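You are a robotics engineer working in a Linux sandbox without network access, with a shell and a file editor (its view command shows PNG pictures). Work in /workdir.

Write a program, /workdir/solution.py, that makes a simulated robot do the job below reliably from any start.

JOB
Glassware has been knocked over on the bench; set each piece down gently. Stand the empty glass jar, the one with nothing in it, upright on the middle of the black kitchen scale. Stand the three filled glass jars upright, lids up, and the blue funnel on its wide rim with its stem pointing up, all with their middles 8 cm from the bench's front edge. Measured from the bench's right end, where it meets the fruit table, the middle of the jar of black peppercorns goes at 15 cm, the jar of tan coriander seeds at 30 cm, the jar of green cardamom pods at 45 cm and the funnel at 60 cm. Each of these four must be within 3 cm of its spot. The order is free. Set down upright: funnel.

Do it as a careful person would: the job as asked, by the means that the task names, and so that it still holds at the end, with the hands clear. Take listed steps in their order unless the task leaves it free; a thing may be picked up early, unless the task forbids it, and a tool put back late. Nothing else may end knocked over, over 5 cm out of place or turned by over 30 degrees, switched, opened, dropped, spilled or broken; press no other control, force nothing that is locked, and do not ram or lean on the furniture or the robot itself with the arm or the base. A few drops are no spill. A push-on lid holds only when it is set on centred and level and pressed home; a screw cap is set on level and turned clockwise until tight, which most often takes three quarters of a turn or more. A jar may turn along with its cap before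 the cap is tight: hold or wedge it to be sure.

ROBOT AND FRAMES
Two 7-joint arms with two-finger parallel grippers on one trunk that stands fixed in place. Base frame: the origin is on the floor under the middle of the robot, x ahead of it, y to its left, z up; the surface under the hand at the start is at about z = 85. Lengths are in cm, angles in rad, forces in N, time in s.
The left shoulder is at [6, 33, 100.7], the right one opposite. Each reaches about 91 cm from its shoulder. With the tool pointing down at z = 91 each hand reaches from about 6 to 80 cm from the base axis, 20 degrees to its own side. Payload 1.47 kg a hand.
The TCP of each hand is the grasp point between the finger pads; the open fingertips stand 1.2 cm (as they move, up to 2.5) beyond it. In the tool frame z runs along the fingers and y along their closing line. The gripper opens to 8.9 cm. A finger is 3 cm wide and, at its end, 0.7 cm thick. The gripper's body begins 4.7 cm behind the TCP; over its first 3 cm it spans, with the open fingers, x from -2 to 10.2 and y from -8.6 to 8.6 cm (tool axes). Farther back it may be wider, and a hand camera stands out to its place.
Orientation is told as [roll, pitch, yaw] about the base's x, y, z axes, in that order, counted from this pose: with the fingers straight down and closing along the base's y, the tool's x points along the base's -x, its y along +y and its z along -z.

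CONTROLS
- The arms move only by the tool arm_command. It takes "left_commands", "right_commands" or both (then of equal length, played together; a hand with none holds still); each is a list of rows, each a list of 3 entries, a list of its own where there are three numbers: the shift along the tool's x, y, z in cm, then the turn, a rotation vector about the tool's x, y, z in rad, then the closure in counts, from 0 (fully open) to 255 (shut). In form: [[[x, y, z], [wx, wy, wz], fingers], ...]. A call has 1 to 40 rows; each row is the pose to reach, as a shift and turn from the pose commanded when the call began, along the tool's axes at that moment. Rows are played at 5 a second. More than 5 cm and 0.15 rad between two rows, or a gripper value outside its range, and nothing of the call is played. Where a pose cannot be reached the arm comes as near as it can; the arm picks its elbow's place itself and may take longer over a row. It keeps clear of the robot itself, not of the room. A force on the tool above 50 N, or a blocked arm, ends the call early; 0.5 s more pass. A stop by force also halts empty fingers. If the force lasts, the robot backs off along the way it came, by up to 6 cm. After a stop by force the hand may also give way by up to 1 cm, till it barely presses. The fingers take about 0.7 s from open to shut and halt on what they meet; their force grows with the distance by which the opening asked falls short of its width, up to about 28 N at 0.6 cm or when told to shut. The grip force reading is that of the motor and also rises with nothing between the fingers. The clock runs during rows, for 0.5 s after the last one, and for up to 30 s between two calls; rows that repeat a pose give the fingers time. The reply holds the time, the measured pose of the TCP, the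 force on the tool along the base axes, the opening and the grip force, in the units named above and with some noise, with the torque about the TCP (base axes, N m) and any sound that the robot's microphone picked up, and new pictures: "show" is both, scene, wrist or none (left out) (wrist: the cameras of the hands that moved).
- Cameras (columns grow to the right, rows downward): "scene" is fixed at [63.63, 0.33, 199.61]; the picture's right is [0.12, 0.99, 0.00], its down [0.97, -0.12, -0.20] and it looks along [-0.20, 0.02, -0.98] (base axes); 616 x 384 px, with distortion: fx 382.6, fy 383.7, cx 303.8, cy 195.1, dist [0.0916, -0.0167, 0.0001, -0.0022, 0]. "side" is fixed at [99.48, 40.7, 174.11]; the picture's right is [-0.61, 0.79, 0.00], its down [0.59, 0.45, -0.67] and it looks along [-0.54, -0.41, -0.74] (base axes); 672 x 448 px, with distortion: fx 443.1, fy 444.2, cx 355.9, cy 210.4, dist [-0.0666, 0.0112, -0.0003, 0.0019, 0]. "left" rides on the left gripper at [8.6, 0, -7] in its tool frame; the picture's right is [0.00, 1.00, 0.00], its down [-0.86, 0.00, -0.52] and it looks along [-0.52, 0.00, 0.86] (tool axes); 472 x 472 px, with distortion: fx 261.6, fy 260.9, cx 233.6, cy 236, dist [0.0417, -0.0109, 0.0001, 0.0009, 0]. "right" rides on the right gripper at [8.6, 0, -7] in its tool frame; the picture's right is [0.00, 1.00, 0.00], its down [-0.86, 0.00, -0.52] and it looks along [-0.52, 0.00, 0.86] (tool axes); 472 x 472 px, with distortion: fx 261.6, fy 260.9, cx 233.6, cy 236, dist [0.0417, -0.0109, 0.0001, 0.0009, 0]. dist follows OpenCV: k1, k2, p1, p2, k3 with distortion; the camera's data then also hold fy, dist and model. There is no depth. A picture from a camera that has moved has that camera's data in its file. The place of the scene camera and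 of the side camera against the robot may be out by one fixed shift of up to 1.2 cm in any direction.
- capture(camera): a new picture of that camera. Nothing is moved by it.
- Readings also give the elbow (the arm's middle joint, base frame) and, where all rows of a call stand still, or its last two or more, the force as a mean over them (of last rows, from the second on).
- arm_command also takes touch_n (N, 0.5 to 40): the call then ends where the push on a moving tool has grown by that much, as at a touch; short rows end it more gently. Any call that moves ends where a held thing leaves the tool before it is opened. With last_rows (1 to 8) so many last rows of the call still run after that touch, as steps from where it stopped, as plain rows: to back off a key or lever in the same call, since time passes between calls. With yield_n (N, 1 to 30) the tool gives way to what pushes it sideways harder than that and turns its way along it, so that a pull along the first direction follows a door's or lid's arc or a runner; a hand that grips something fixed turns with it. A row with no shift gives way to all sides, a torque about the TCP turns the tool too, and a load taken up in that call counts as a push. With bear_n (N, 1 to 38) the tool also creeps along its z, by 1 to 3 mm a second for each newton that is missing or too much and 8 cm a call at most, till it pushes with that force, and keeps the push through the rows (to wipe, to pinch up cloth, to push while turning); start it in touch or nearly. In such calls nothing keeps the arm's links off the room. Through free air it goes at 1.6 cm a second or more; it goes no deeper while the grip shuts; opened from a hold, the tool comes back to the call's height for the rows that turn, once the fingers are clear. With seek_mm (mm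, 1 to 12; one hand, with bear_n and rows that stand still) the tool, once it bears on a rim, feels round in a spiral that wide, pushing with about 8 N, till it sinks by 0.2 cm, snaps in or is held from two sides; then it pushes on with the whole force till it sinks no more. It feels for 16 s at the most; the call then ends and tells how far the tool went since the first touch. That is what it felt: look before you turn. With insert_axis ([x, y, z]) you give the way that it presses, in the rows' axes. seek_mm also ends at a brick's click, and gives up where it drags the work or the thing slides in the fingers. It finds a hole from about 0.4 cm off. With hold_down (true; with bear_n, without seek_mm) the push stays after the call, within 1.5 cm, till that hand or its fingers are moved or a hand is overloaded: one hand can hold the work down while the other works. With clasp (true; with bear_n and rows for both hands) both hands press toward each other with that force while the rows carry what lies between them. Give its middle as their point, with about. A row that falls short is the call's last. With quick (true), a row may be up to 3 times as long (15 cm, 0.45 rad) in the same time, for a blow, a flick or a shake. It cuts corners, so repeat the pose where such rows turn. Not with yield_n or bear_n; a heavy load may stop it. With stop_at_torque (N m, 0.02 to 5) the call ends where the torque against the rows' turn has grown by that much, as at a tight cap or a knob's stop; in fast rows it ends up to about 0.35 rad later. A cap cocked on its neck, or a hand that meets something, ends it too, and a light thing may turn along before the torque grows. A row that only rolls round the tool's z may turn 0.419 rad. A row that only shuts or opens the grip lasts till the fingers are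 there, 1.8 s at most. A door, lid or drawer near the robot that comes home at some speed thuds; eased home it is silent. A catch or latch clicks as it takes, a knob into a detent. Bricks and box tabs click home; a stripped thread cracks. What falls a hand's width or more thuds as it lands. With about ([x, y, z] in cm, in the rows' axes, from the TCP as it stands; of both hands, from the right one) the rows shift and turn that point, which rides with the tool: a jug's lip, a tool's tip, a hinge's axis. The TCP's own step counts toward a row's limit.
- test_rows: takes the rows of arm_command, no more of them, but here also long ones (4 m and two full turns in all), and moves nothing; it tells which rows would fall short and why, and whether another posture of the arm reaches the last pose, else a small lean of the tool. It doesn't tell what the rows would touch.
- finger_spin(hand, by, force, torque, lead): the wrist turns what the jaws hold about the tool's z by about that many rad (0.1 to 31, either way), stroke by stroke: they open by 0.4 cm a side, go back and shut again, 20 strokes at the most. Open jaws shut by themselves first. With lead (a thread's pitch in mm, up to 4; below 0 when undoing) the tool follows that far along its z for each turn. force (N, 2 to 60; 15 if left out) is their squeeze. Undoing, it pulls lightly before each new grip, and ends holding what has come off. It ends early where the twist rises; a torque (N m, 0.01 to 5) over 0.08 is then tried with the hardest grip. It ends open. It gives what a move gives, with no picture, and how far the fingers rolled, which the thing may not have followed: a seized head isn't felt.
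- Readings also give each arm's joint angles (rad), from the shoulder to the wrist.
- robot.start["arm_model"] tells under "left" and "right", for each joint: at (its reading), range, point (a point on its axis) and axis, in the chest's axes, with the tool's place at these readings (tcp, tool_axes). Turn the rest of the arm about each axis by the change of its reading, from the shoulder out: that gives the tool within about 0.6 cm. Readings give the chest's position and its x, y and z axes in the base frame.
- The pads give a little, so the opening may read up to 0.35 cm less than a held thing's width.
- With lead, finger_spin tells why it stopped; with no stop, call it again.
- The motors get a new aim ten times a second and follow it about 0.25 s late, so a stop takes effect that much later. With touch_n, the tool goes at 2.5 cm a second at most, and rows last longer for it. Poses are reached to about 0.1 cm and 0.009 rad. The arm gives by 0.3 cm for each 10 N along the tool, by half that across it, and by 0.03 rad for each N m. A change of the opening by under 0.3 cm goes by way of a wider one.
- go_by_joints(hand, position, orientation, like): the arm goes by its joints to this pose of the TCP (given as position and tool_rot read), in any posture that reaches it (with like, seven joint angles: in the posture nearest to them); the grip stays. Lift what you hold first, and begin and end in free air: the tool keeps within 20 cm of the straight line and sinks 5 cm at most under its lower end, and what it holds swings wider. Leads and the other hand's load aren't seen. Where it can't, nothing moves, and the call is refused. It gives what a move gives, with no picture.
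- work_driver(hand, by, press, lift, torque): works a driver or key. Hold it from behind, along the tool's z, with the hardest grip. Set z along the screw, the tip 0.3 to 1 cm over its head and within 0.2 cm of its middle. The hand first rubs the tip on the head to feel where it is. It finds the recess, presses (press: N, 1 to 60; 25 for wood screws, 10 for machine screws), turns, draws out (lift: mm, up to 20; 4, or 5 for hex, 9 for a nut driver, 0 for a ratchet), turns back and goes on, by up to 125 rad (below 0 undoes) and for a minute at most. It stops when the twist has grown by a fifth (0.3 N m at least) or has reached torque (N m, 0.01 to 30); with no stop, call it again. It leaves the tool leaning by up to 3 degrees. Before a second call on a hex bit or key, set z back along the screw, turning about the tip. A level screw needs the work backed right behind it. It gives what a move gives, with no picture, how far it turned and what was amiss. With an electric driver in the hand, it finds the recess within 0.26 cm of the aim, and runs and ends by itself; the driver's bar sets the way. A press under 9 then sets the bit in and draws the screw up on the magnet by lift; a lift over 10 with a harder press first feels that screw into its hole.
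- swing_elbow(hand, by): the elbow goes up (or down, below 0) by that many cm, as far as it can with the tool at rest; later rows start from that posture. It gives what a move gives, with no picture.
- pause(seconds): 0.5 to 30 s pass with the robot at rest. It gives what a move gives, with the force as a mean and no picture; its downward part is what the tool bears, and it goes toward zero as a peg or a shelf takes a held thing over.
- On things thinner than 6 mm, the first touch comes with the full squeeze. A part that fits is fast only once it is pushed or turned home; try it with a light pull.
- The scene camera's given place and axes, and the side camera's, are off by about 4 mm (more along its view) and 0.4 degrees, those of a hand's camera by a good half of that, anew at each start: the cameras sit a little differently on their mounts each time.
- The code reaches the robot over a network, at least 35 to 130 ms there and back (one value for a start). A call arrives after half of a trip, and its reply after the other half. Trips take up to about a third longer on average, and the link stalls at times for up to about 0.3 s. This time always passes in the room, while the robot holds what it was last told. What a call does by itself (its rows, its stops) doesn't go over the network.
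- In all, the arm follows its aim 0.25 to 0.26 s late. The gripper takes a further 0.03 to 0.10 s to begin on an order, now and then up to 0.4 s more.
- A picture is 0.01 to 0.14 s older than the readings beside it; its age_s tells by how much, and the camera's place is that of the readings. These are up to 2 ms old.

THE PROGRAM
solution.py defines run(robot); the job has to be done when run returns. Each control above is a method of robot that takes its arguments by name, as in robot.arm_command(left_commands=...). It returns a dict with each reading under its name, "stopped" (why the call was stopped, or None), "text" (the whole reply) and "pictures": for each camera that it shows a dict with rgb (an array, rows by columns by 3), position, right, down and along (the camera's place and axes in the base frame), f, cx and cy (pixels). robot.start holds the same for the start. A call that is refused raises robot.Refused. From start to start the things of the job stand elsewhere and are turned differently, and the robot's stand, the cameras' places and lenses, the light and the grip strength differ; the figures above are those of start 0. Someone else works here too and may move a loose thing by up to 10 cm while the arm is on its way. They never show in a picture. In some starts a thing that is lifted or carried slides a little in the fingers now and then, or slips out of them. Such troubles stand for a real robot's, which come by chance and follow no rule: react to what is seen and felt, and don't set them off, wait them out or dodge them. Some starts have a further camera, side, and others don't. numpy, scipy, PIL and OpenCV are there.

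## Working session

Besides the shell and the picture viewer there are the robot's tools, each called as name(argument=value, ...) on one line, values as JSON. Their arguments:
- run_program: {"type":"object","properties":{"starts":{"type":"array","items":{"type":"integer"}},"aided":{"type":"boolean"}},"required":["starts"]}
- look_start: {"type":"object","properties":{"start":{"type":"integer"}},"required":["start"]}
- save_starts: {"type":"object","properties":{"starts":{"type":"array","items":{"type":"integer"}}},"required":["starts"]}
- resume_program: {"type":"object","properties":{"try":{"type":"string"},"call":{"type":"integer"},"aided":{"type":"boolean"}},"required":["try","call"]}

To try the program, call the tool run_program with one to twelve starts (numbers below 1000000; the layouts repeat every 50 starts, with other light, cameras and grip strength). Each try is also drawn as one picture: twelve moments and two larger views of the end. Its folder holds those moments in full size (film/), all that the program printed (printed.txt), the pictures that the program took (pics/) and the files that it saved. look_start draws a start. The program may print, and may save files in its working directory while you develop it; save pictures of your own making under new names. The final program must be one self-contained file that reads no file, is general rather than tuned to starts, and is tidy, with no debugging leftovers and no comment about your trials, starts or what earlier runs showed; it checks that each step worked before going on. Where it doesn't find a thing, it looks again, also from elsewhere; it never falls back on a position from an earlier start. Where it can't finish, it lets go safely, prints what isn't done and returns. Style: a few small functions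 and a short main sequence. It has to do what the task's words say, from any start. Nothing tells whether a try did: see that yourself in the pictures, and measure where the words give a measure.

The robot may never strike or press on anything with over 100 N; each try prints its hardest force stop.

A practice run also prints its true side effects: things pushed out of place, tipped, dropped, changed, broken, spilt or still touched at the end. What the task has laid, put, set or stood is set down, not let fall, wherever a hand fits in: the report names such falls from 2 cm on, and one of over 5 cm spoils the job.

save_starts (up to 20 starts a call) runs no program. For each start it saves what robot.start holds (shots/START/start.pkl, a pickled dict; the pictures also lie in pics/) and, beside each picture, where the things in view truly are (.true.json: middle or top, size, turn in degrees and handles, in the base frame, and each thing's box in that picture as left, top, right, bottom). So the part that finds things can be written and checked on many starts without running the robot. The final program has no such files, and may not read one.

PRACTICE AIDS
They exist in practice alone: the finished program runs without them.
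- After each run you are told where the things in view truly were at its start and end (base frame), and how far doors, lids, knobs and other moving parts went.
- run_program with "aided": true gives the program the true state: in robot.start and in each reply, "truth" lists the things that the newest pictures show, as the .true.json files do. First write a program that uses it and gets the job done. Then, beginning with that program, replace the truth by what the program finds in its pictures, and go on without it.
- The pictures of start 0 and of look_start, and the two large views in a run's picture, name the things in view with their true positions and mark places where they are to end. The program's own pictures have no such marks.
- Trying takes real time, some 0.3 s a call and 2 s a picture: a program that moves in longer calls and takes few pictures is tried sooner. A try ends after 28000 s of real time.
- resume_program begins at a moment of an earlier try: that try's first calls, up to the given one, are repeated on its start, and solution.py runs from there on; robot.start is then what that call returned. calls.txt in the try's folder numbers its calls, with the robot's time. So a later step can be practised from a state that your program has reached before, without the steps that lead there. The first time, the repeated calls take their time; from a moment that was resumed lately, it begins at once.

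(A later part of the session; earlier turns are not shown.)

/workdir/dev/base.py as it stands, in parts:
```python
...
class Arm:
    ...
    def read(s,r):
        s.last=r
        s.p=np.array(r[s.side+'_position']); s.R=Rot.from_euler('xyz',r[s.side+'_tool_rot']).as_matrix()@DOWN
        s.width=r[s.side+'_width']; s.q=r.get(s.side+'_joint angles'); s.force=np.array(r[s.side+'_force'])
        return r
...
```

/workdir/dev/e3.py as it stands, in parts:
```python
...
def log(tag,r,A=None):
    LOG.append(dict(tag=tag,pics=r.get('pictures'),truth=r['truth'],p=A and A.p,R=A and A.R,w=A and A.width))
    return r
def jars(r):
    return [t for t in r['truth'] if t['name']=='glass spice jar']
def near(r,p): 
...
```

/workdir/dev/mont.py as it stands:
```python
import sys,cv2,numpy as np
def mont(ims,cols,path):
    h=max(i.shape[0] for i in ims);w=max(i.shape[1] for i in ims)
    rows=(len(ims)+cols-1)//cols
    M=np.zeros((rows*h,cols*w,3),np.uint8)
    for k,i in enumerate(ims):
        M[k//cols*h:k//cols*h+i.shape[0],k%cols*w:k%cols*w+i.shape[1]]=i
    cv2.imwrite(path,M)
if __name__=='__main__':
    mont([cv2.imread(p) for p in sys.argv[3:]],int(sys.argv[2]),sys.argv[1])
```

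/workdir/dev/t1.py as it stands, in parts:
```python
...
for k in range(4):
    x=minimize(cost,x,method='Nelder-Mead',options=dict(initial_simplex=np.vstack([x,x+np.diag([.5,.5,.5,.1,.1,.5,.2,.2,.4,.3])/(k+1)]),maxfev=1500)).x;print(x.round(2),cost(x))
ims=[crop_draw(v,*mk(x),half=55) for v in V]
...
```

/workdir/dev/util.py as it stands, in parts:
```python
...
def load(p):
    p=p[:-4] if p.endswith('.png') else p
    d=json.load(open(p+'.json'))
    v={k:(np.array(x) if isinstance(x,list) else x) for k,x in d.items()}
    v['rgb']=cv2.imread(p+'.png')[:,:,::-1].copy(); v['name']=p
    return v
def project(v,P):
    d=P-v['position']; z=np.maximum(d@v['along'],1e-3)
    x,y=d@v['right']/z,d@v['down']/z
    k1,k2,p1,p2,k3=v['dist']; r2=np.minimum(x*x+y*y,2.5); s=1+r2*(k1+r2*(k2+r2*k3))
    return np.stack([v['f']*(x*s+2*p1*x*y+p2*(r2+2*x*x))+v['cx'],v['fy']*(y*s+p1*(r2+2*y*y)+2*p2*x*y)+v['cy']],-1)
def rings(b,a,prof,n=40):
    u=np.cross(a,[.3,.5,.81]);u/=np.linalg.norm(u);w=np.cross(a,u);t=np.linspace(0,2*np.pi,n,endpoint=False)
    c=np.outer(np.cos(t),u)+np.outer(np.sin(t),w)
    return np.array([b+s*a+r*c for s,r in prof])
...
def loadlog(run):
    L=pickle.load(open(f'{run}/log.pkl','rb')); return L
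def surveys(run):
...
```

View /workdir/out/a.png

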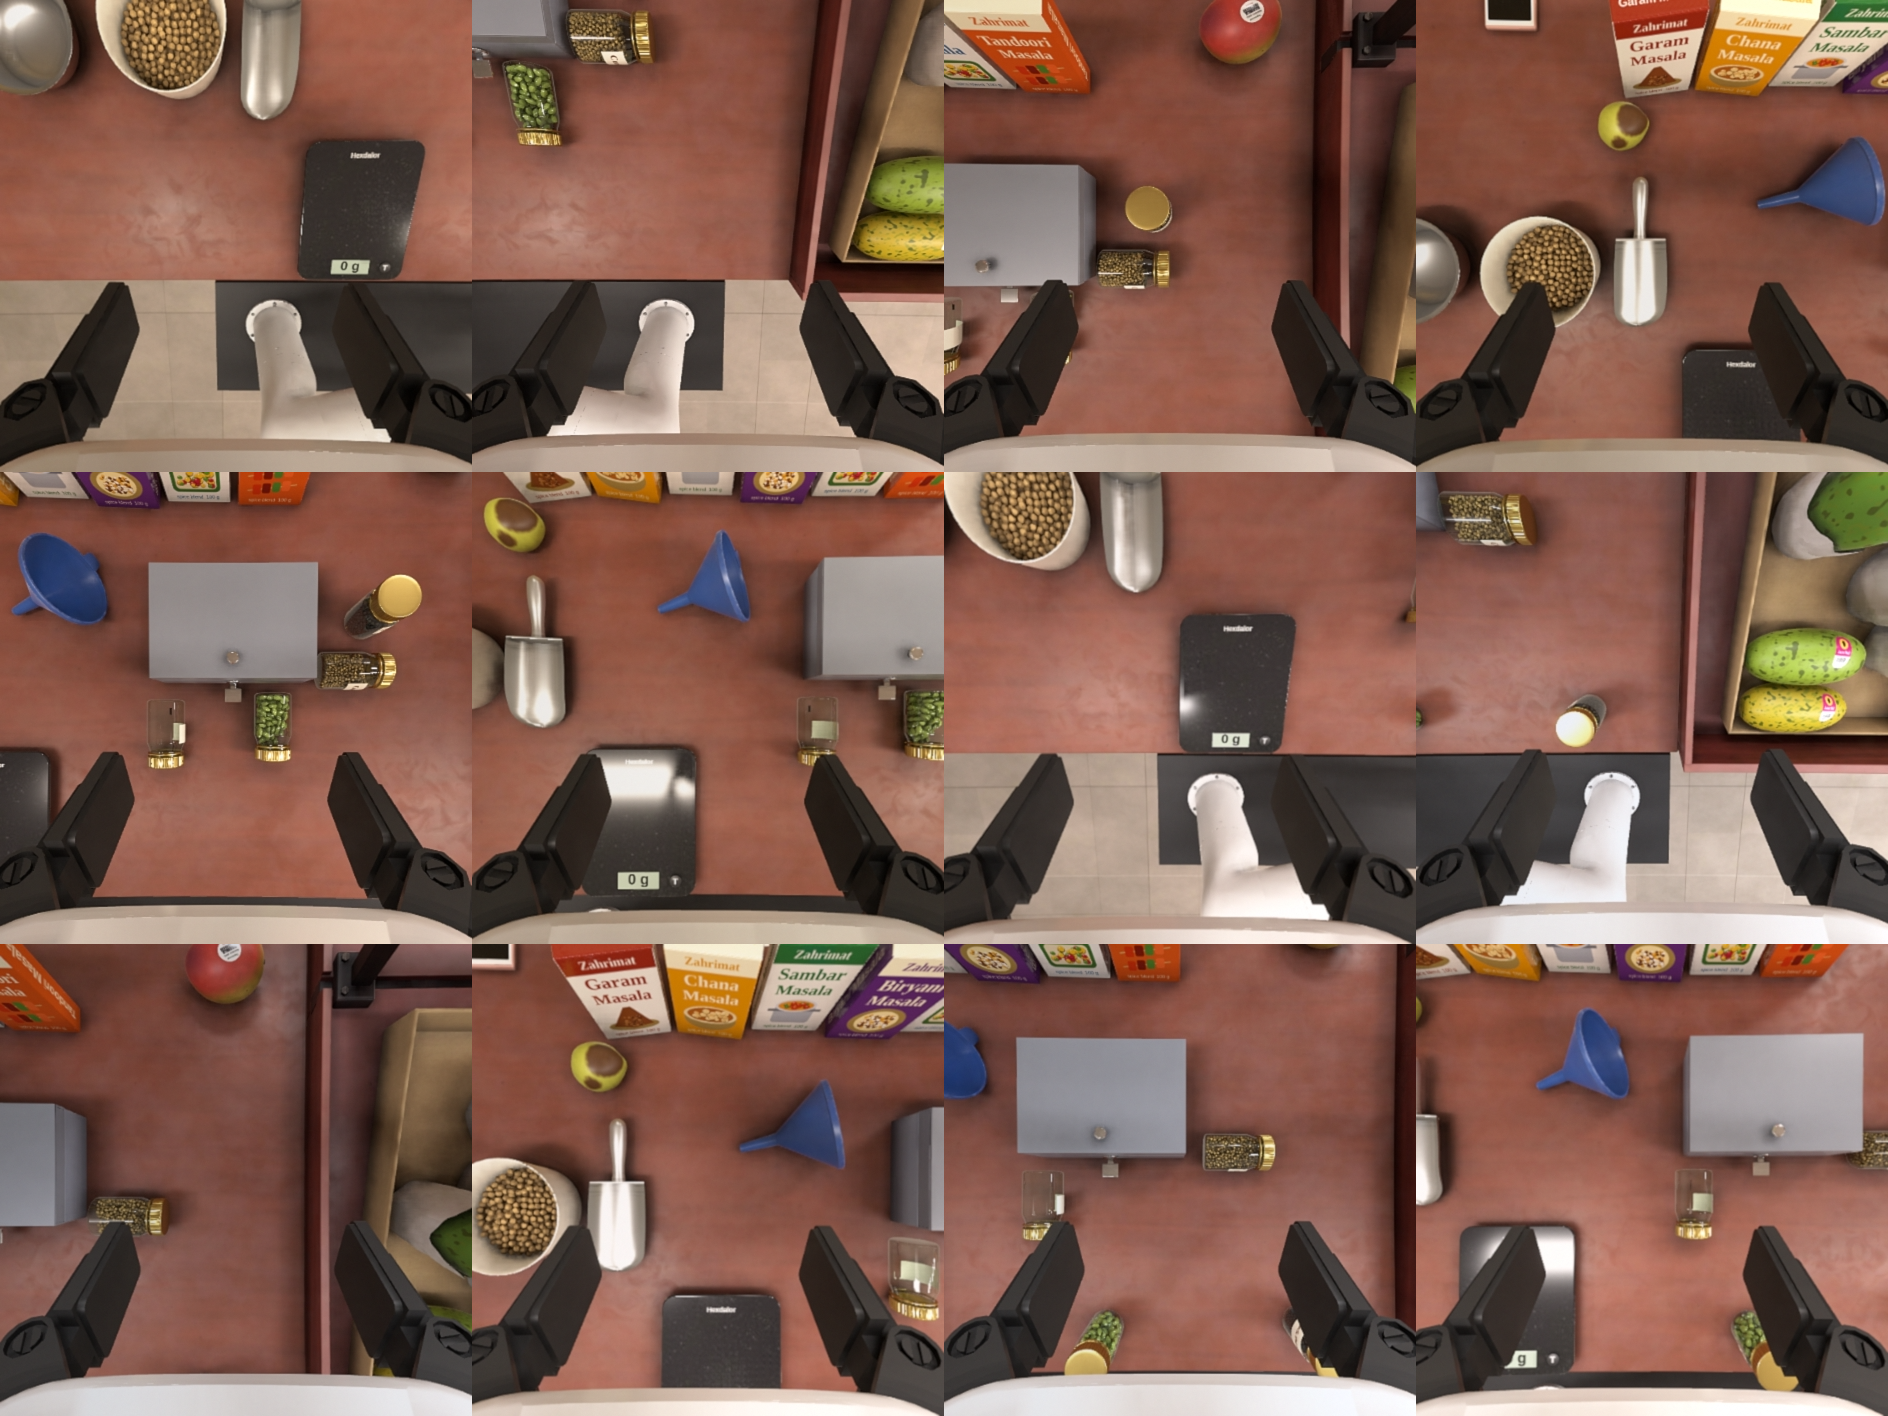

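```bash
cd /workdir; cat > dev/t4.py <<'E'
from util import *
np.set_printoptions(precision=2,suppress=True,linewidth=150)
import matplotlib
E
cat > dev/t4.py <<'E'
from util import *
np.set_printoptions(precision=2,suppress=True,linewidth=150)
def samp(v,P):
    uv=project(v,P).round().astype(int); ok=(uv>0).all(1)&(uv[:,0]<472)&(uv[:,1]<280)
    return v['rgb'][uv[ok,1],uv[ok,0]].astype(float)
rng=np.random.default_rng(0)
D={}
for s in range(30):
    st=pickle.load(open(f'shots/{s}/start.pkl','rb'))
    o=[]
    for cam in('left','right'):
        f=st['pictures'][cam]['rgb'].reshape(-1,3).astype(float)
        m=(f[:,0]>1.35*f[:,1])&(f[:,0]>60)
        t=np.median(f[m],0); o+=[t[0],t[1]/t[0],t[2]/t[0]]
    if s%3==0: print(s,np.array(o))
    D.setdefault('t',[]).append(o)
print(np.min(D['t'],0),np.max(D['t'],0))
canvas=np.zeros((700,900,3),np.uint8)
for run in sorted(glob.glob('runs/006_*')):
    S=surveys(run)[0]; T=S['truth']; J=sorted([t for t in T if t['name']=='glass spice jar'],key=lambda t:(t['tilt']>20,t['centre'][1]))
    for v in S['views']:
        if v['cam']=='scene': continue
        f=v['rgb'].reshape(-1,3).astype(float); m=(f[:,0]>1.35*f[:,1])&(f[:,0]>60); t=np.median(f[m],0)
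        def put(px,col):
            if not len(px): return
            q=np.log((px+4)/(t+4)); x=(q[:,1]-q[:,0])*400+200; y=350+(q[:,2]-q[:,1])*300
            ok=(x>0)&(x<900)&(y>0)&(y<700); canvas[y[ok].astype(int),x[ok].astype(int)]=col
        put(f[m][::40]*1,(60,60,160))
        for k,j in enumerate(J):
            c=np.array(j['centre']); h=np.radians(j['yaw']-90); a=np.array([np.cos(h),np.sin(h),0]) if j['tilt']>20 else np.array([0,0,1.])
            put(samp(v,rings(c,a,[(3.7,1.9),(4.1,1.9)],60).reshape(-1,3)),(0,255,255) if k else (0,160,255))
            put(samp(v,rings(c,a,[(-3,1.5),(-2,1.5),(-2.5,1)],30).reshape(-1,3)),[(255,0,255),(255,255,255),(0,255,0),(255,255,0)][k])
        c=np.array([t for t in T if t['name']=='funnel'][0]['centre'])+[0,-2.5,1.5]
        put(samp(v,c+rng.uniform(-1.2,1.2,(100,3))),(255,100,0))
for x in range(0,900,100): cv2.putText(canvas,'%.2f'%((x-200)/400),(x,690),0,.4,(255,255,255)); cv2.line(canvas,(x,670),(x,680),(255,255,255))
for y in range(50,700,75): cv2.putText(canvas,'%.2f'%((y-350)/300),(0,y),0,.4,(255,255,255))
cv2.imwrite('out/a.png',canvas)
E
python3 dev/t4.py
```

```text
0 [158.     0.61   0.48 156.     0.6    0.48]
3 [169.     0.65   0.55 160.     0.64   0.54]
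6 [192.     0.62   0.52 179.     0.62   0.52]
9 [157.     0.61   0.5  162.     0.64   0.56]
12 [183.     0.64   0.56 184.     0.64   0.54]
15 [147.     0.64   0.56 150.     0.65   0.58]
18 [179.     0.63   0.53 132.     0.64   0.55]
21 [168.     0.62   0.53 144.     0.63   0.53]
24 [160.     0.56   0.42 145.     0.63   0.52]
27 [146.     0.65   0.53 156.     0.62   0.51]
[140.     0.56   0.42 132.     0.57   0.44] [208.     0.68   0.61 205.     0.67   0.59]
```

View /workdir/out/a.png

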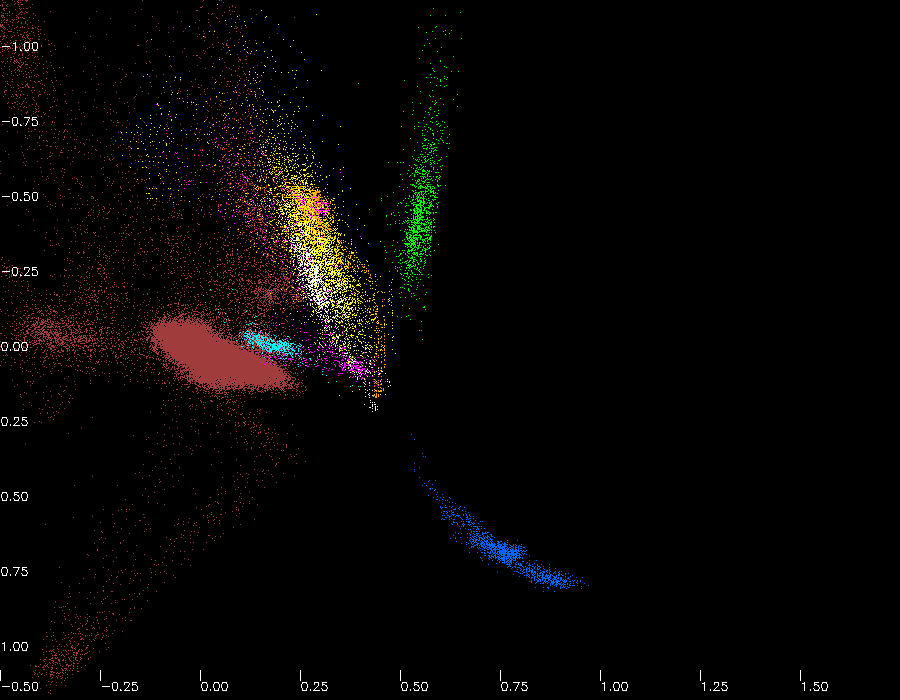

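```bash
cd /workdir; mkdir -p src; cat > src/a_head.py <<'E'
"""Stands four glass jars and a funnel on their spots. Lengths are in cm, angles in rad.

Each round surveys the bench with the hand cameras, picks one piece that is not yet in
place, and carries it there. The job ends when a survey shows every piece on its spot.
"""
import itertools
from dataclasses import dataclass, replace

import cv2
import numpy as np
from scipy import ndimage, optimize
from scipy.spatial.transform import Rotation

BENCH_Z = 85.0
FROM_FRONT = 8.0
FROM_END = {"pepper jar": 15.0, "coriander jar": 30.0, "cardamom jar": 45.0, "funnel": 60.0}
PIECES = ["pepper jar", "coriander jar", "cardamom jar", "empty jar", "funnel"]

# Round parts as (height along the axis, radius) of their rings.
GLASS = [(0.0, 2.55), (0.25, 2.7), (6.4, 2.7), (7.3, 2.3)]
LID = [(7.45, 2.5), (7.9, 2.62), (9.3, 2.6)]
CONE = [(0.0, 5.75), (0.45, 5.72), (7.0, 0.95)]
STEM = [(7.0, 0.95), (12.5, 0.56)]
FUNNEL_SLOPE = np.arctan2(CONE[0][1] - STEM[-1][1], STEM[-1][0])
SCALE_SIZE = np.array([22.0, 17.0, 1.8])
SCALE_PAN_SHIFT = 1.3

UP = np.array([0.0, 0.0, 1.0])
FINGERS_DOWN = np.diag([-1.0, 1.0, -1.0])
FULL_OPENING = 8.9


class Trouble(Exception):
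    """A step did not work out."""


# ---------------------------------------------------------------- geometry

def heading(angle):
    return np.array([np.cos(angle), np.sin(angle), 0.0])


def turn(vector):
    return Rotation.from_rotvec(vector).as_matrix()


def tool_axes(yaw, pitch):
    """Level jaws. A positive pitch swings the fingers toward yaw and lowers the camera."""
    return Rotation.from_euler("yz", [-pitch, yaw]).as_matrix() @ FINGERS_DOWN


def box_points(low, high, step=1.5):
    sides = [np.linspace(a, b, int(abs(b - a) / step) + 2) for a, b in zip(low, high)]
    return np.array(list(itertools.product(*sides)))


def fingertip(opening):
    """How far the fingertips stand beyond the TCP; they swing out as they close."""
    return np.sqrt(5.5 ** 2 - (opening / 2 - 0.87) ** 2) - 3.0


def finger_parts(opening):
    """Convex point sets, in the tool frame, of both pads and their linkages."""
    y, z = opening / 2, fingertip(opening)
    pad = np.vstack([box_points((-1.5, y, z - 1), (1.5, y + 0.7, z)),
                     box_points((-1.5, y, z - 4.5), (1.5, y + 1.3, z - 1.5))])
    link = np.vstack([box_points((-1.7, y + 0.3, z - 5), (1.7, y + 2.2, z - 3.7)),
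                      box_points((-1.9, y + 1.0, z - 7.5), (1.9, y + 4.1, z - 5.5)),
                      box_points((-1.9, 1.2, -9.5), (1.9, 5.0, -8.0))])
    return [part * [1, side, 1] for part in (pad, link) for side in (1, -1)]


def hand_points(opening):
    """Points, in the tool frame, that outline the whole hand with its camera."""
    palm = box_points((-2.0, -2.5, -7.7), (2.0, 2.5, -4.9))
    camera = box_points((4.0, -2.2, -10.5), (10.2, 2.2, -5.8), 2.2)
    wrist = [[4.4 * np.cos(a), 4.8 * np.sin(a), z]
             for a in np.arange(12) * np.pi / 6 for z in range(-25, -8, 3)]
    return np.vstack(finger_parts(opening) + [palm, camera, wrist])


@dataclass
class Piece:
    """A jar or the funnel: the middle of its foot (base or wide rim) and its axis."""
    name: str
    foot: np.ndarray
    axis: np.ndarray

    @property
    def parts(self):
        return (CONE, STEM) if self.name == "funnel" else (GLASS, LID)

    @property
    def length(self):
        return self.parts[1][-1][0]

    @property
    def middle(self):
        return self.at(self.length / 2)

    @property
    def upright(self):
        return self.axis[2] > 0.97

    def at(self, height):
        return self.foot + height * self.axis

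    def rings(self, profile, count=24):
        u = np.cross(self.axis, [0.31, 0.53, 0.79])
        u /= np.linalg.norm(u)
        angles = np.arange(count) * 2 * np.pi / count
        circle = np.outer(np.cos(angles), u) + np.outer(np.sin(angles), np.cross(self.axis, u))
        return np.vstack([self.at(height) + radius * circle for height, radius in profile])

    def radius(self, height):
        return np.interp(height, *np.array(self.parts[0] + self.parts[1]).T)

    def surface(self):
        return self.rings([(h, self.radius(h)) for h in np.linspace(0, self.length, 8)], 12)

    def covers(self, points, margin):
        height = (points - self.foot) @ self.axis
        across = np.linalg.norm(points - self.foot - height[..., None] * self.axis, axis=-1)
        return ((height > -0.3) & (height < self.length + margin)
                & (across < self.radius(height) + margin))

    def moved(self, rotation, shift):
        return replace(self, foot=rotation @ self.foot + shift, axis=rotation @ self.axis)

    def in_tool(self, position, axes):
        return self.moved(axes.T, -axes.T @ position)

    def resting(self, level):
        """The same piece raised or lowered until it touches that level."""
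        return self.moved(np.eye(3), UP * (level - self.surface()[:, 2].min()))

E
cat > src/b_see.py <<'E'

# ---------------------------------------------------------------- pictures

def soft(*margins):
    """+1 where all margins are met well, -1 where one is missed badly."""
    return np.clip(np.minimum.reduce(margins), -1, 1).astype(np.float32)


class View:
    """A hand camera's picture, as maps of colours taken relative to the bench's colour."""

    def __init__(self, picture, hand):
        self.camera = picture
        self.position = np.array(picture["position"])
        rgb = cv2.GaussianBlur(picture["rgb"].astype(np.float32), (0, 0), 0.8)
        self.open = self.free_of(hand)
        reddish = self.open & (rgb[..., 0] > 1.3 * rgb[..., 1]) & (rgb[..., 0] > 60)
        if reddish.mean() > 0.1:
            hand.bench_colour = np.median(rgb[reddish], axis=0)
        red, green, blue = np.log((rgb + 4) / (hand.bench_colour + 4)).transpose(2, 0, 1)
        pale = green - red
        yellow = 0.02 + 0.39 * pale - (blue - green)
        glare = rgb[..., 0] > 240
        self.light = rgb.sum(axis=2) / hand.bench_colour.sum()
        self.bench = self.open & (np.abs(yellow) < 0.06) & (np.abs(pale - 0.04) < 0.21)
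        self.solid = -soft((0.05 - np.abs(yellow)) / 0.03, (0.26 - pale) / 0.05) * self.open
        self.gold = soft((yellow - 0.2) / 0.1, np.where(glare, 1, (0.47 - pale) / 0.04),
                         (self.light - 0.3 - 0.5 * np.clip(1.5 - 2 * yellow, 0, 1)) / 0.2)
        self.gold = np.where(glare, np.maximum(self.gold, 0), self.gold) * self.open
        self.blue = soft((blue - red - 0.85) / 0.2, (pale - 0.42) / 0.1) * self.open
        self.green = (pale > 0.48) & (yellow > 0.25) & ~glare
        self.tan = (pale > 0.15) & (pale < 0.42) & (yellow > 0.2)
        self.grain = self.edge_directions(np.log(self.light + 0.2)) * self.open[..., None]

    def free_of(self, hand):
        """The pixels that the hand itself does not hide."""
        mask = np.zeros(self.camera["rgb"].shape[:2], np.uint8)
        for part in finger_parts(hand.opening):
            pixels = self.project(part @ hand.axes.T + hand.position)
            cv2.fillConvexPoly(mask, cv2.convexHull(pixels.astype(np.int32)), 1)
        mask[int(0.89 * len(mask)):] = 1
        return cv2.dilate(mask, np.ones((13, 13), np.uint8)) == 0

    @staticmethod
    def edge_directions(image):
        """Per pixel, cosine and sine of twice the gradient's angle, faint edges included."""
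        dx, dy = (cv2.Sobel(image, cv2.CV_32F, *order, scale=1 / 8) for order in ((1, 0), (0, 1)))
        xx, yy, xy = (cv2.GaussianBlur(p, (0, 0), 1.3) for p in (dx * dx, dy * dy, dx * dy))
        return np.dstack([xx - yy, 2 * xy]) / (xx + yy + 1e-4)[..., None]

    def project(self, points):
        c = self.camera
        rays = points - self.position
        depth = np.maximum(rays @ c["along"], 0.5)
        x, y = rays @ c["right"] / depth, rays @ c["down"] / depth
        k1, k2, p1, p2, k3 = c["dist"]
        r2 = np.minimum(x * x + y * y, 2.5)
        gain = 1 + r2 * (k1 + r2 * (k2 + r2 * k3))
        column = c["f"] * (x * gain + 2 * p1 * x * y + p2 * (r2 + 2 * x * x)) + c["cx"]
        row = c["fy"] * (y * gain + p1 * (r2 + 2 * y * y) + 2 * p2 * x * y) + c["cy"]
        return np.stack([column, row], axis=-1)

    def sample(self, points, *images):
        """The images' values where the points appear; 0 outside of the picture."""
        column, row = np.moveaxis(np.rint(self.project(points)).astype(int), -1, 0)
        rows, columns = self.open.shape
        inside = (column >= 0) & (column < columns) & (row >= 0) & (row < rows)
        return [image[row * inside, column * inside] * inside for image in images]

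    def draw(self, piece):
        """The window round a piece, its parts' masks and outlines there, and pixels per cm."""
        depth = max((piece.middle - self.position) @ self.camera["along"], 3.0)
        zoom = self.camera["f"] / depth
        outlines = [cv2.convexHull(self.project(piece.rings(part)).astype(np.float32))[:, 0]
                    for part in piece.parts]
        corners, size = np.vstack(outlines), self.open.shape[::-1]
        low = np.clip(corners.min(axis=0) - zoom - 2, 0, size).astype(int)
        high = np.clip(corners.max(axis=0) + zoom + 2, 0, size).astype(int)
        if (high - low).min() < 3:
            return None
        masks = []
        for outline in outlines:
            mask = np.zeros((high - low)[::-1], np.uint8)
            cv2.fillConvexPoly(mask, ((outline - low) * 16).astype(np.int32), 255, cv2.LINE_AA, 4)
            masks.append(mask.astype(np.float32) / 255)
        return np.s_[low[1]:high[1], low[0]:high[0]], masks, outlines, zoom

    def edge_along(self, outline):
        """The length, in pixels, over which the picture has an edge along this outline."""
        loop = np.vstack([outline, outline[:1]])
        walked = np.r_[0, np.cumsum(np.linalg.norm(np.diff(loop, axis=0), axis=1))]
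        stations = np.linspace(0, walked[-1], 97)
        x, y = (np.interp(stations, walked, c).astype(np.float32) for c in loop.T)
        angle = 2 * np.arctan2(np.diff(x), -np.diff(y))
        grain = cv2.remap(self.grain, (x[None, 1:] + x[:-1]) / 2, (y[None, 1:] + y[:-1]) / 2,
                          cv2.INTER_LINEAR)[0]
        return (grain[:, 0] @ np.cos(angle) + grain[:, 1] @ np.sin(angle)) * stations[1]


def evidence(piece, view, on_bench=True):
    """How well the picture shows this piece, and how much of it is in sight (cm^2)."""
    drawn = view.draw(piece)
    if drawn is None:
        return 0.0, 0.0
    window, (lower, upper), outlines, zoom = drawn
    whole = np.maximum(lower, upper)
    in_sight = (whole * view.open[window]).sum() / zoom ** 2
    if piece.name == "funnel":
        return (whole * view.blue[window]).sum() / zoom ** 2, in_sight
    halo = cv2.dilate(whole, np.ones((2 * int(0.7 * zoom) + 1,) * 2, np.uint8)) - whole
    gold = view.gold[window]
    area = 1.5 * (upper * gold).sum() - 1.5 * (halo * np.maximum(gold, 0)).sum()
    if on_bench:
        area += 0.3 * (whole * view.solid[window]).sum()
    edges = sum(view.edge_along(outline) for outline in outlines)
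    return area / zoom ** 2 + 0.5 * edges / zoom, in_sight


def match(piece, views, on_bench=True):
    """Evidence for the piece per area in sight: about 1 for a clear sighting."""
    score, in_sight = np.sum([evidence(piece, view, on_bench) for view in views], axis=0)
    return score / (in_sight + 10)


def refine(piece, views, shifts, turns, on_bench=True):
    """Moves the piece along the given directions and about the given axes to fit best."""
    pivot = piece.at(piece.length * (0.3 if piece.name == "funnel" else 0.7))
    freedom = np.array([[*s, 0, 0, 0] for s in shifts] + [[0, 0, 0, *t / 6] for t in turns])

    def posed(x):
        shift, rotation = np.split(x @ freedom, 2)
        return piece.moved(turn(rotation), pivot - turn(rotation) @ pivot + shift)

    def misfit(x):
        return -sum(evidence(posed(x), view, on_bench)[0] for view in views)

    x = np.zeros(len(freedom))
    for size in (0.8, -0.3):
        simplex = np.vstack([x, x + size * np.eye(len(x))])
        x = optimize.minimize(misfit, x, method="Nelder-Mead", options={
            "initial_simplex": simplex, "xatol": 0.05, "fatol": 0.1, "maxfev": 200}).x
    return posed(x)


def slide_to_fit(piece, views):
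    """Refines a resting piece's place and heading."""
    return refine(piece, views, np.eye(3)[:2], [] if abs(piece.axis[2]) > 0.97 else [UP])

E
cat >> dev/util.py <<'E'
class FakeHand:
    bench_colour=np.array([160,100,85.])
    def __init__(s,v,w=8.88,p=None,R=None):
        s.opening=w
        if p is None:
            y=np.array(v['right']); z=.856*np.array(v['along'])-.517*np.array(v['down']); R=np.stack([np.cross(y,z),y,z],1); p=v['position']-R@[8.6,0,-7]
        s.position,s.axes=p,R
def tjar(S,t,name='jar'):
    c=np.array(t['centre']); h=np.radians(t['yaw']-90); tl=np.radians(t['tilt'])
    a=np.array([np.cos(h)*np.sin(tl),np.sin(h)*np.sin(tl),np.cos(tl)])
    return S.Piece(name,c-4.65*a,a)
def overlay(view,pieces,col=(255,255,0),im=None):
    im=view.camera['rgb'][:,:,::-1].copy() if im is None else im
    for p in pieces:
        d=view.draw(p)
        if d: cv2.polylines(im,[(o*16).astype(np.int32) for o in d[2]],True,col,1,cv2.LINE_AA,4)
    return im
def lib(*names):
    import types,sys
    m=types.ModuleType('S'); sys.modules['S']=m
    exec(compile(''.join(open(f).read() for f in sorted(glob.glob('/workdir/src/*.py'))),'/workdir/solution_built.py','exec'),m.__dict__); return m
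np.set_printoptions(precision=2,suppress=True,linewidth=170)
E
cat > dev/t5.py <<'E'
from util import *
S=lib()
L=loadlog('runs/006_start9'); Sv=surveys('runs/006_start9')
def maps(V):
    g=lambda m:((m+1)*127).astype(np.uint8)
    a=V.camera['rgb'][:,:,::-1].copy(); a[~V.open]//=2; a[~V.open,0]+=60
    return [a,np.dstack([g(V.blue),g(V.solid)//2,g(V.gold)]),np.dstack([V.bench*255,V.green*255,V.tan*255]).astype(np.uint8)]
ims=[]
for v in (Sv[0]['views'][5],Sv[1]['views'][1]): ims+=maps(S.View(v,FakeHand(v)))
e=[e for e in L if e['tag']=='over'][2]; v=e['pics']['right']; ims+=maps(S.View(v,FakeHand(v,e['w'],e['p'],e['R'])))
mont(ims,3,'out/a.png')
E
python3 dev/t5.py
```

```text
(no output)
```

View /workdir/out/a.png

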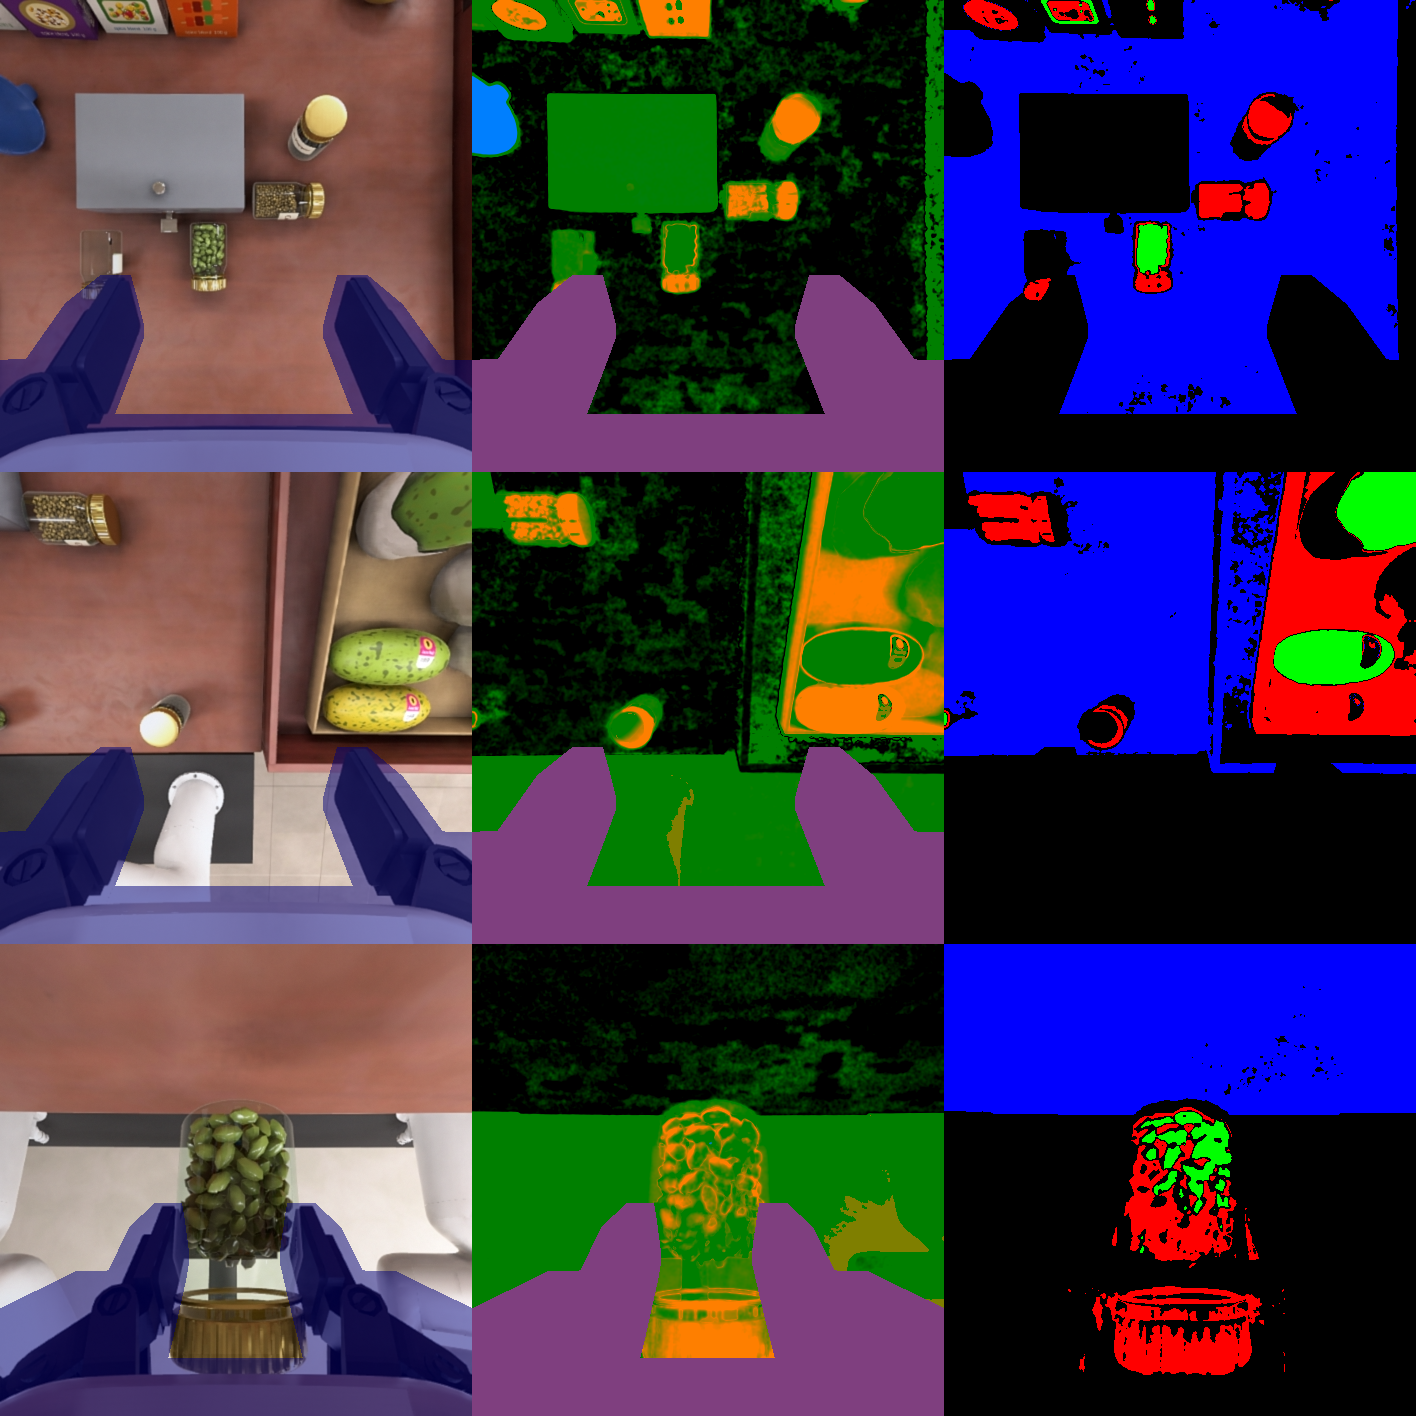

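```bash
cd /workdir; cat > src/c_find.py <<'E'

# ---------------------------------------------------------------- what is on the bench

GRID_LOW = np.array([10.0, -80.0, BENCH_Z + 0.5])
GRID = GRID_LOW + np.moveaxis(np.mgrid[:95, :160, :19], 0, -1)


def colour_peaks(views, colour, count):
    """The places in space that all cameras that see them show in this colour."""
    points = GRID[:, :, :15]
    total, seen = np.zeros((2, *points.shape[:3]))
    for view in views:
        value, visible = view.sample(points, getattr(view, colour), view.open)
        total += value
        seen += visible
    agreed = ndimage.gaussian_filter(total / (seen + 1), 1.0)
    peaks = (agreed == ndimage.maximum_filter(agreed, 4)) & (agreed > 0.05)
    return points[peaks][np.argsort(-agreed[peaks])][:count]


def resting_poses(name, point, levels):
    """The ways a piece can rest with its coloured part (lid or cone) over a point."""
    slope, mark = (FUNNEL_SLOPE, 3.0) if name == "funnel" else (0.0, 8.5)
    axes = [heading(a) * np.cos(slope) - UP * np.sin(slope) for a in np.arange(16) * np.pi / 8]
    pieces = [Piece(name, point - mark * axis, axis) for axis in axes + [UP, -UP]]
    return [piece.resting(level) for piece in pieces for level in levels]


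def sightings(name, views, usable, least):
    """Distinct pieces of one shape that the views show, the clearest first."""
    found = []
    for point in colour_peaks(views, "blue" if name == "funnel" else "gold", 60):
        if not usable(point):
            continue
        poses = sorted(resting_poses(name, point, [BENCH_Z]), key=lambda p: -match(p, views))
        if match(poses[0], views) > least / 3:
            found += [slide_to_fit(pose, views) for pose in poses[:2]]
    kept = []
    for piece in sorted(found, key=lambda p: -match(p, views)):
        if match(piece, views) > least and all(
                np.linalg.norm(piece.middle - other.middle) > 4.8 for other in kept):
            kept.append(piece)
    return kept

E
cat > dev/t6.py <<'E'
from util import *
import time
S=lib(); rng=np.random.default_rng(0)
def err(p,q): return np.r_[p.middle-q.middle,np.degrees(np.arccos(np.clip(p.axis@q.axis,-1,1)))]
E={}; ims=[]
for run in sorted(glob.glob('runs/006_*')):
    for e in loadlog(run):
        if e['tag'] not in('pre','near','at','lift','over','down','off'): continue
        v=list(e['pics'].values())[0]; V=S.View(v,FakeHand(v,e['w'],e['p'],e['R']))
        t=min([t for t in e['truth'] if t['name']=='glass spice jar'],key=lambda t:np.linalg.norm(t['centre']-e['p']))
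        T=tjar(S,t)
        if np.linalg.norm(T.middle-e['p'])>(4.5 if e['tag'] in('lift','over','down') else 20) or e['w']<3: continue
        if e['tag'] in('pre','near','at','off'):
            if e['tag']=='off' and not T.upright: continue
            R=S.turn(S.UP*rng.normal()*.1); p=T.moved(R,T.middle-R@T.middle+np.r_[rng.normal(size=2)*.6,0])
            f=S.slide_to_fit(p,[V]); m=S.match(f,[V]); m0=S.match(p,[V])
        else:
            A=e['R']; R=S.turn(A[:,1]*rng.normal()*.1); p=T.moved(R,T.middle-R@T.middle+A[:,[0,2]]@rng.normal(size=2)*.6)
            f=S.refine(p,[V],A.T,[A[:,1]],False); m=S.match(f,[V],False); m0=S.match(p,[V],False)
        x=err(f,T); key=e['tag']+('-top' if abs(e['R'][:,2]@T.axis)>.85 else '')
        E.setdefault(key,[]).append(np.r_[np.abs(x),m])
        if x[3]>6 or np.abs(x[:3]).max()>.7: ims.append(overlay(V,[T],(0,0,255),overlay(V,[f])))
for k,x in E.items(): x=np.array(x); print(k,len(x),'mean',x.mean(0),'max',x.max(0),'minmatch %.2f'%x[:,4].min())
print(len(ims)); mont([cv2.resize(i,None,fx=.75,fy=.75) for i in ims[:15]],5,'out/a.png')
E
time python3 dev/t6.py
```

```text
Traceback (most recent call last):
  File "/workdir/dev/t6.py", line 9, in <module>
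    v=list(e['pics'].values())[0]; V=S.View(v,FakeHand(v,e['w'],e['p'],e['R']))
                                     ~~~~~~^^^^^^^^^^^^^^^^^^^^^^^^^^^^^^^^^^^^
  File "/workdir/solution_built.py", line 169, in __init__
  File "/workdir/solution_built.py", line 183, in edge_directions
  File "/workdir/solution_built.py", line 183, in <genexpr>
cv2.error: OpenCV(4.12.0) /io/opencv/modules/imgproc/src/filter.simd.hpp:3096: error: (-213:The function/feature is not implemented) Unsupported combination of buffer format (=6), and destination format (=5) in function 'getLinearColumnFilter'


real	0m2.997s
user	0m2.933s
sys	0m0.163s
```

View /workdir/out/a.png

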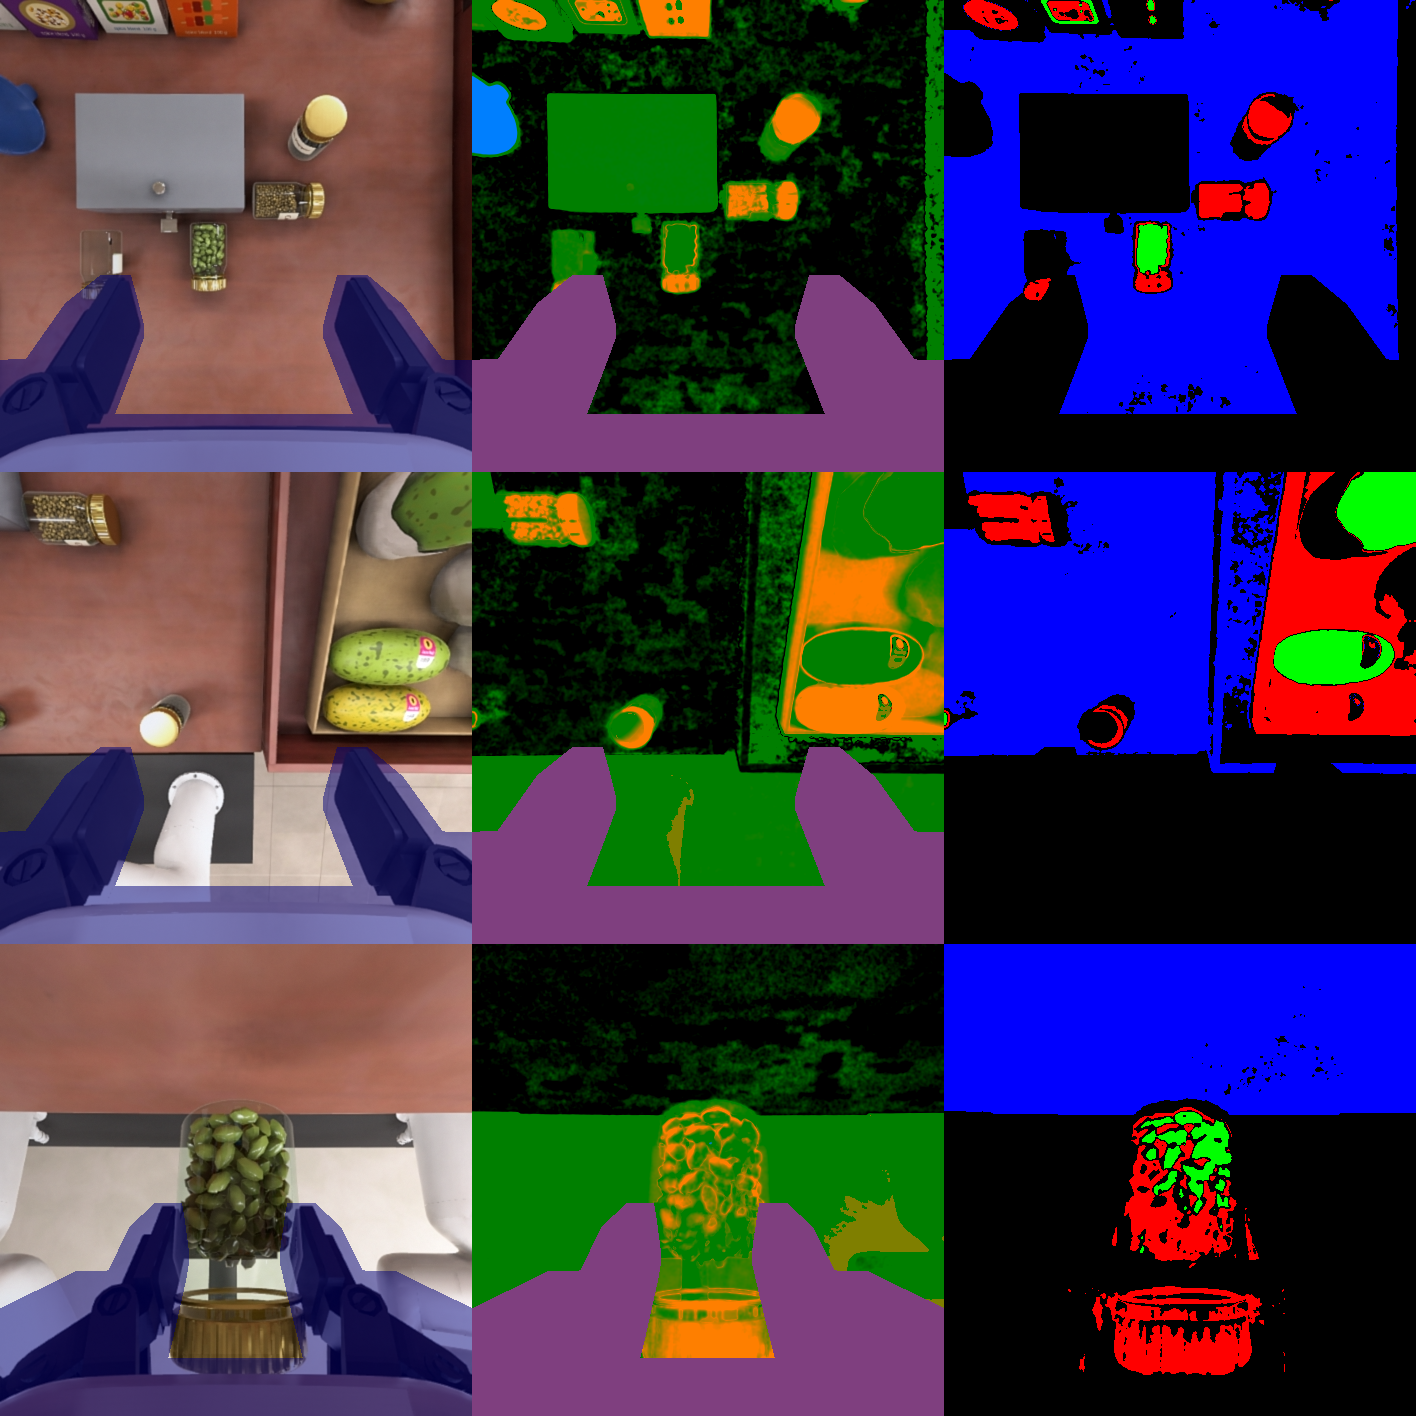

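```bash
cd /workdir; sed -i 's/self.light = rgb.sum(axis=2) \/ hand.bench_colour.sum()/self.light = rgb.sum(axis=2) \/ float(hand.bench_colour.sum())/' src/b_see.py; time python3 dev/t6.py
```

```text
pre-top 8 mean [0.15 0.12 0.   0.   1.65] max [0.4  0.24 0.   0.   1.7 ] minmatch 1.58
near-top 8 mean [0.13 0.12 0.   0.   1.57] max [0.35 0.19 0.   0.   1.61] minmatch 1.51
at-top 8 mean [0.13 0.11 0.   0.   1.42] max [0.36 0.17 0.   0.   1.48] minmatch 1.34
lift-top 7 mean [1.08 0.11 0.96 3.43 1.14] max [1.45 0.24 1.26 5.2  1.17] minmatch 1.11
over-top 7 mean [0.93 0.57 0.91 3.77 1.18] max [1.49 1.03 1.24 8.34 1.24] minmatch 1.16
down-top 7 mean [0.93 0.56 1.1  2.77 1.16] max [1.19 0.75 1.44 4.61 1.22] minmatch 1.12
off-top 7 mean [0.08 0.16 0.   0.   1.55] max [0.17 0.39 0.   0.   1.6 ] minmatch 1.50
pre 25 mean [0.2  0.15 0.   0.51 0.72] max [0.46 0.41 0.   1.78 0.75] minmatch 0.67
near 24 mean [0.25 0.17 0.   0.39 0.7 ] max [0.65 0.43 0.   1.8  0.74] minmatch 0.66
at 24 mean [0.27 0.15 0.   0.42 0.52] max [0.82 0.36 0.   1.58 0.61] minmatch 0.43
lift 20 mean [0.53 0.58 1.34 7.63 0.22] max [ 1.22  3.55  5.78 37.7   0.34] minmatch 0.02
over 19 mean [0.45 0.42 0.32 5.22 0.27] max [ 1.49  1.4   0.94 10.08  0.34] minmatch 0.15
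down 19 mean [0.57 0.5  0.32 5.86 0.29] max [ 2.19  2.12  1.02 13.73  0.37] minmatch 0.10
off 19 mean [0.42 0.25 0.   0.   0.67] max [1.22 1.12 0.   0.   0.73] minmatch 0.57
65
real	0m21.027s
user	0m20.035s
sys	0m0.502s
```

```bash
cd /workdir; cat > dev/t7.py <<'E'
from util import *
S=lib(); ims=[]
for run,idx in (('runs/006_start1',[0,1,3]),('runs/006_start12',[0,2,3])):
    L=loadlog(run)
    for tag in('at','over'):
      for i in idx:
        e=[e for e in L if e['tag']==tag][i]
        v=list(e['pics'].values())[0]; V=S.View(v,FakeHand(v,e['w'],e['p'],e['R']))
        T=tjar(S,min([t for t in e['truth'] if t['name']=='glass spice jar'],key=lambda t:np.linalg.norm(t['centre']-e['p'])))
        ims.append(cv2.resize(overlay(V,[T])[130:,130:340],None,fx=1.5,fy=1.5,interpolation=cv2.INTER_CUBIC))
mont(ims,6,'out/a.png')
E
python3 dev/t7.py
```

```text
(no output)
```

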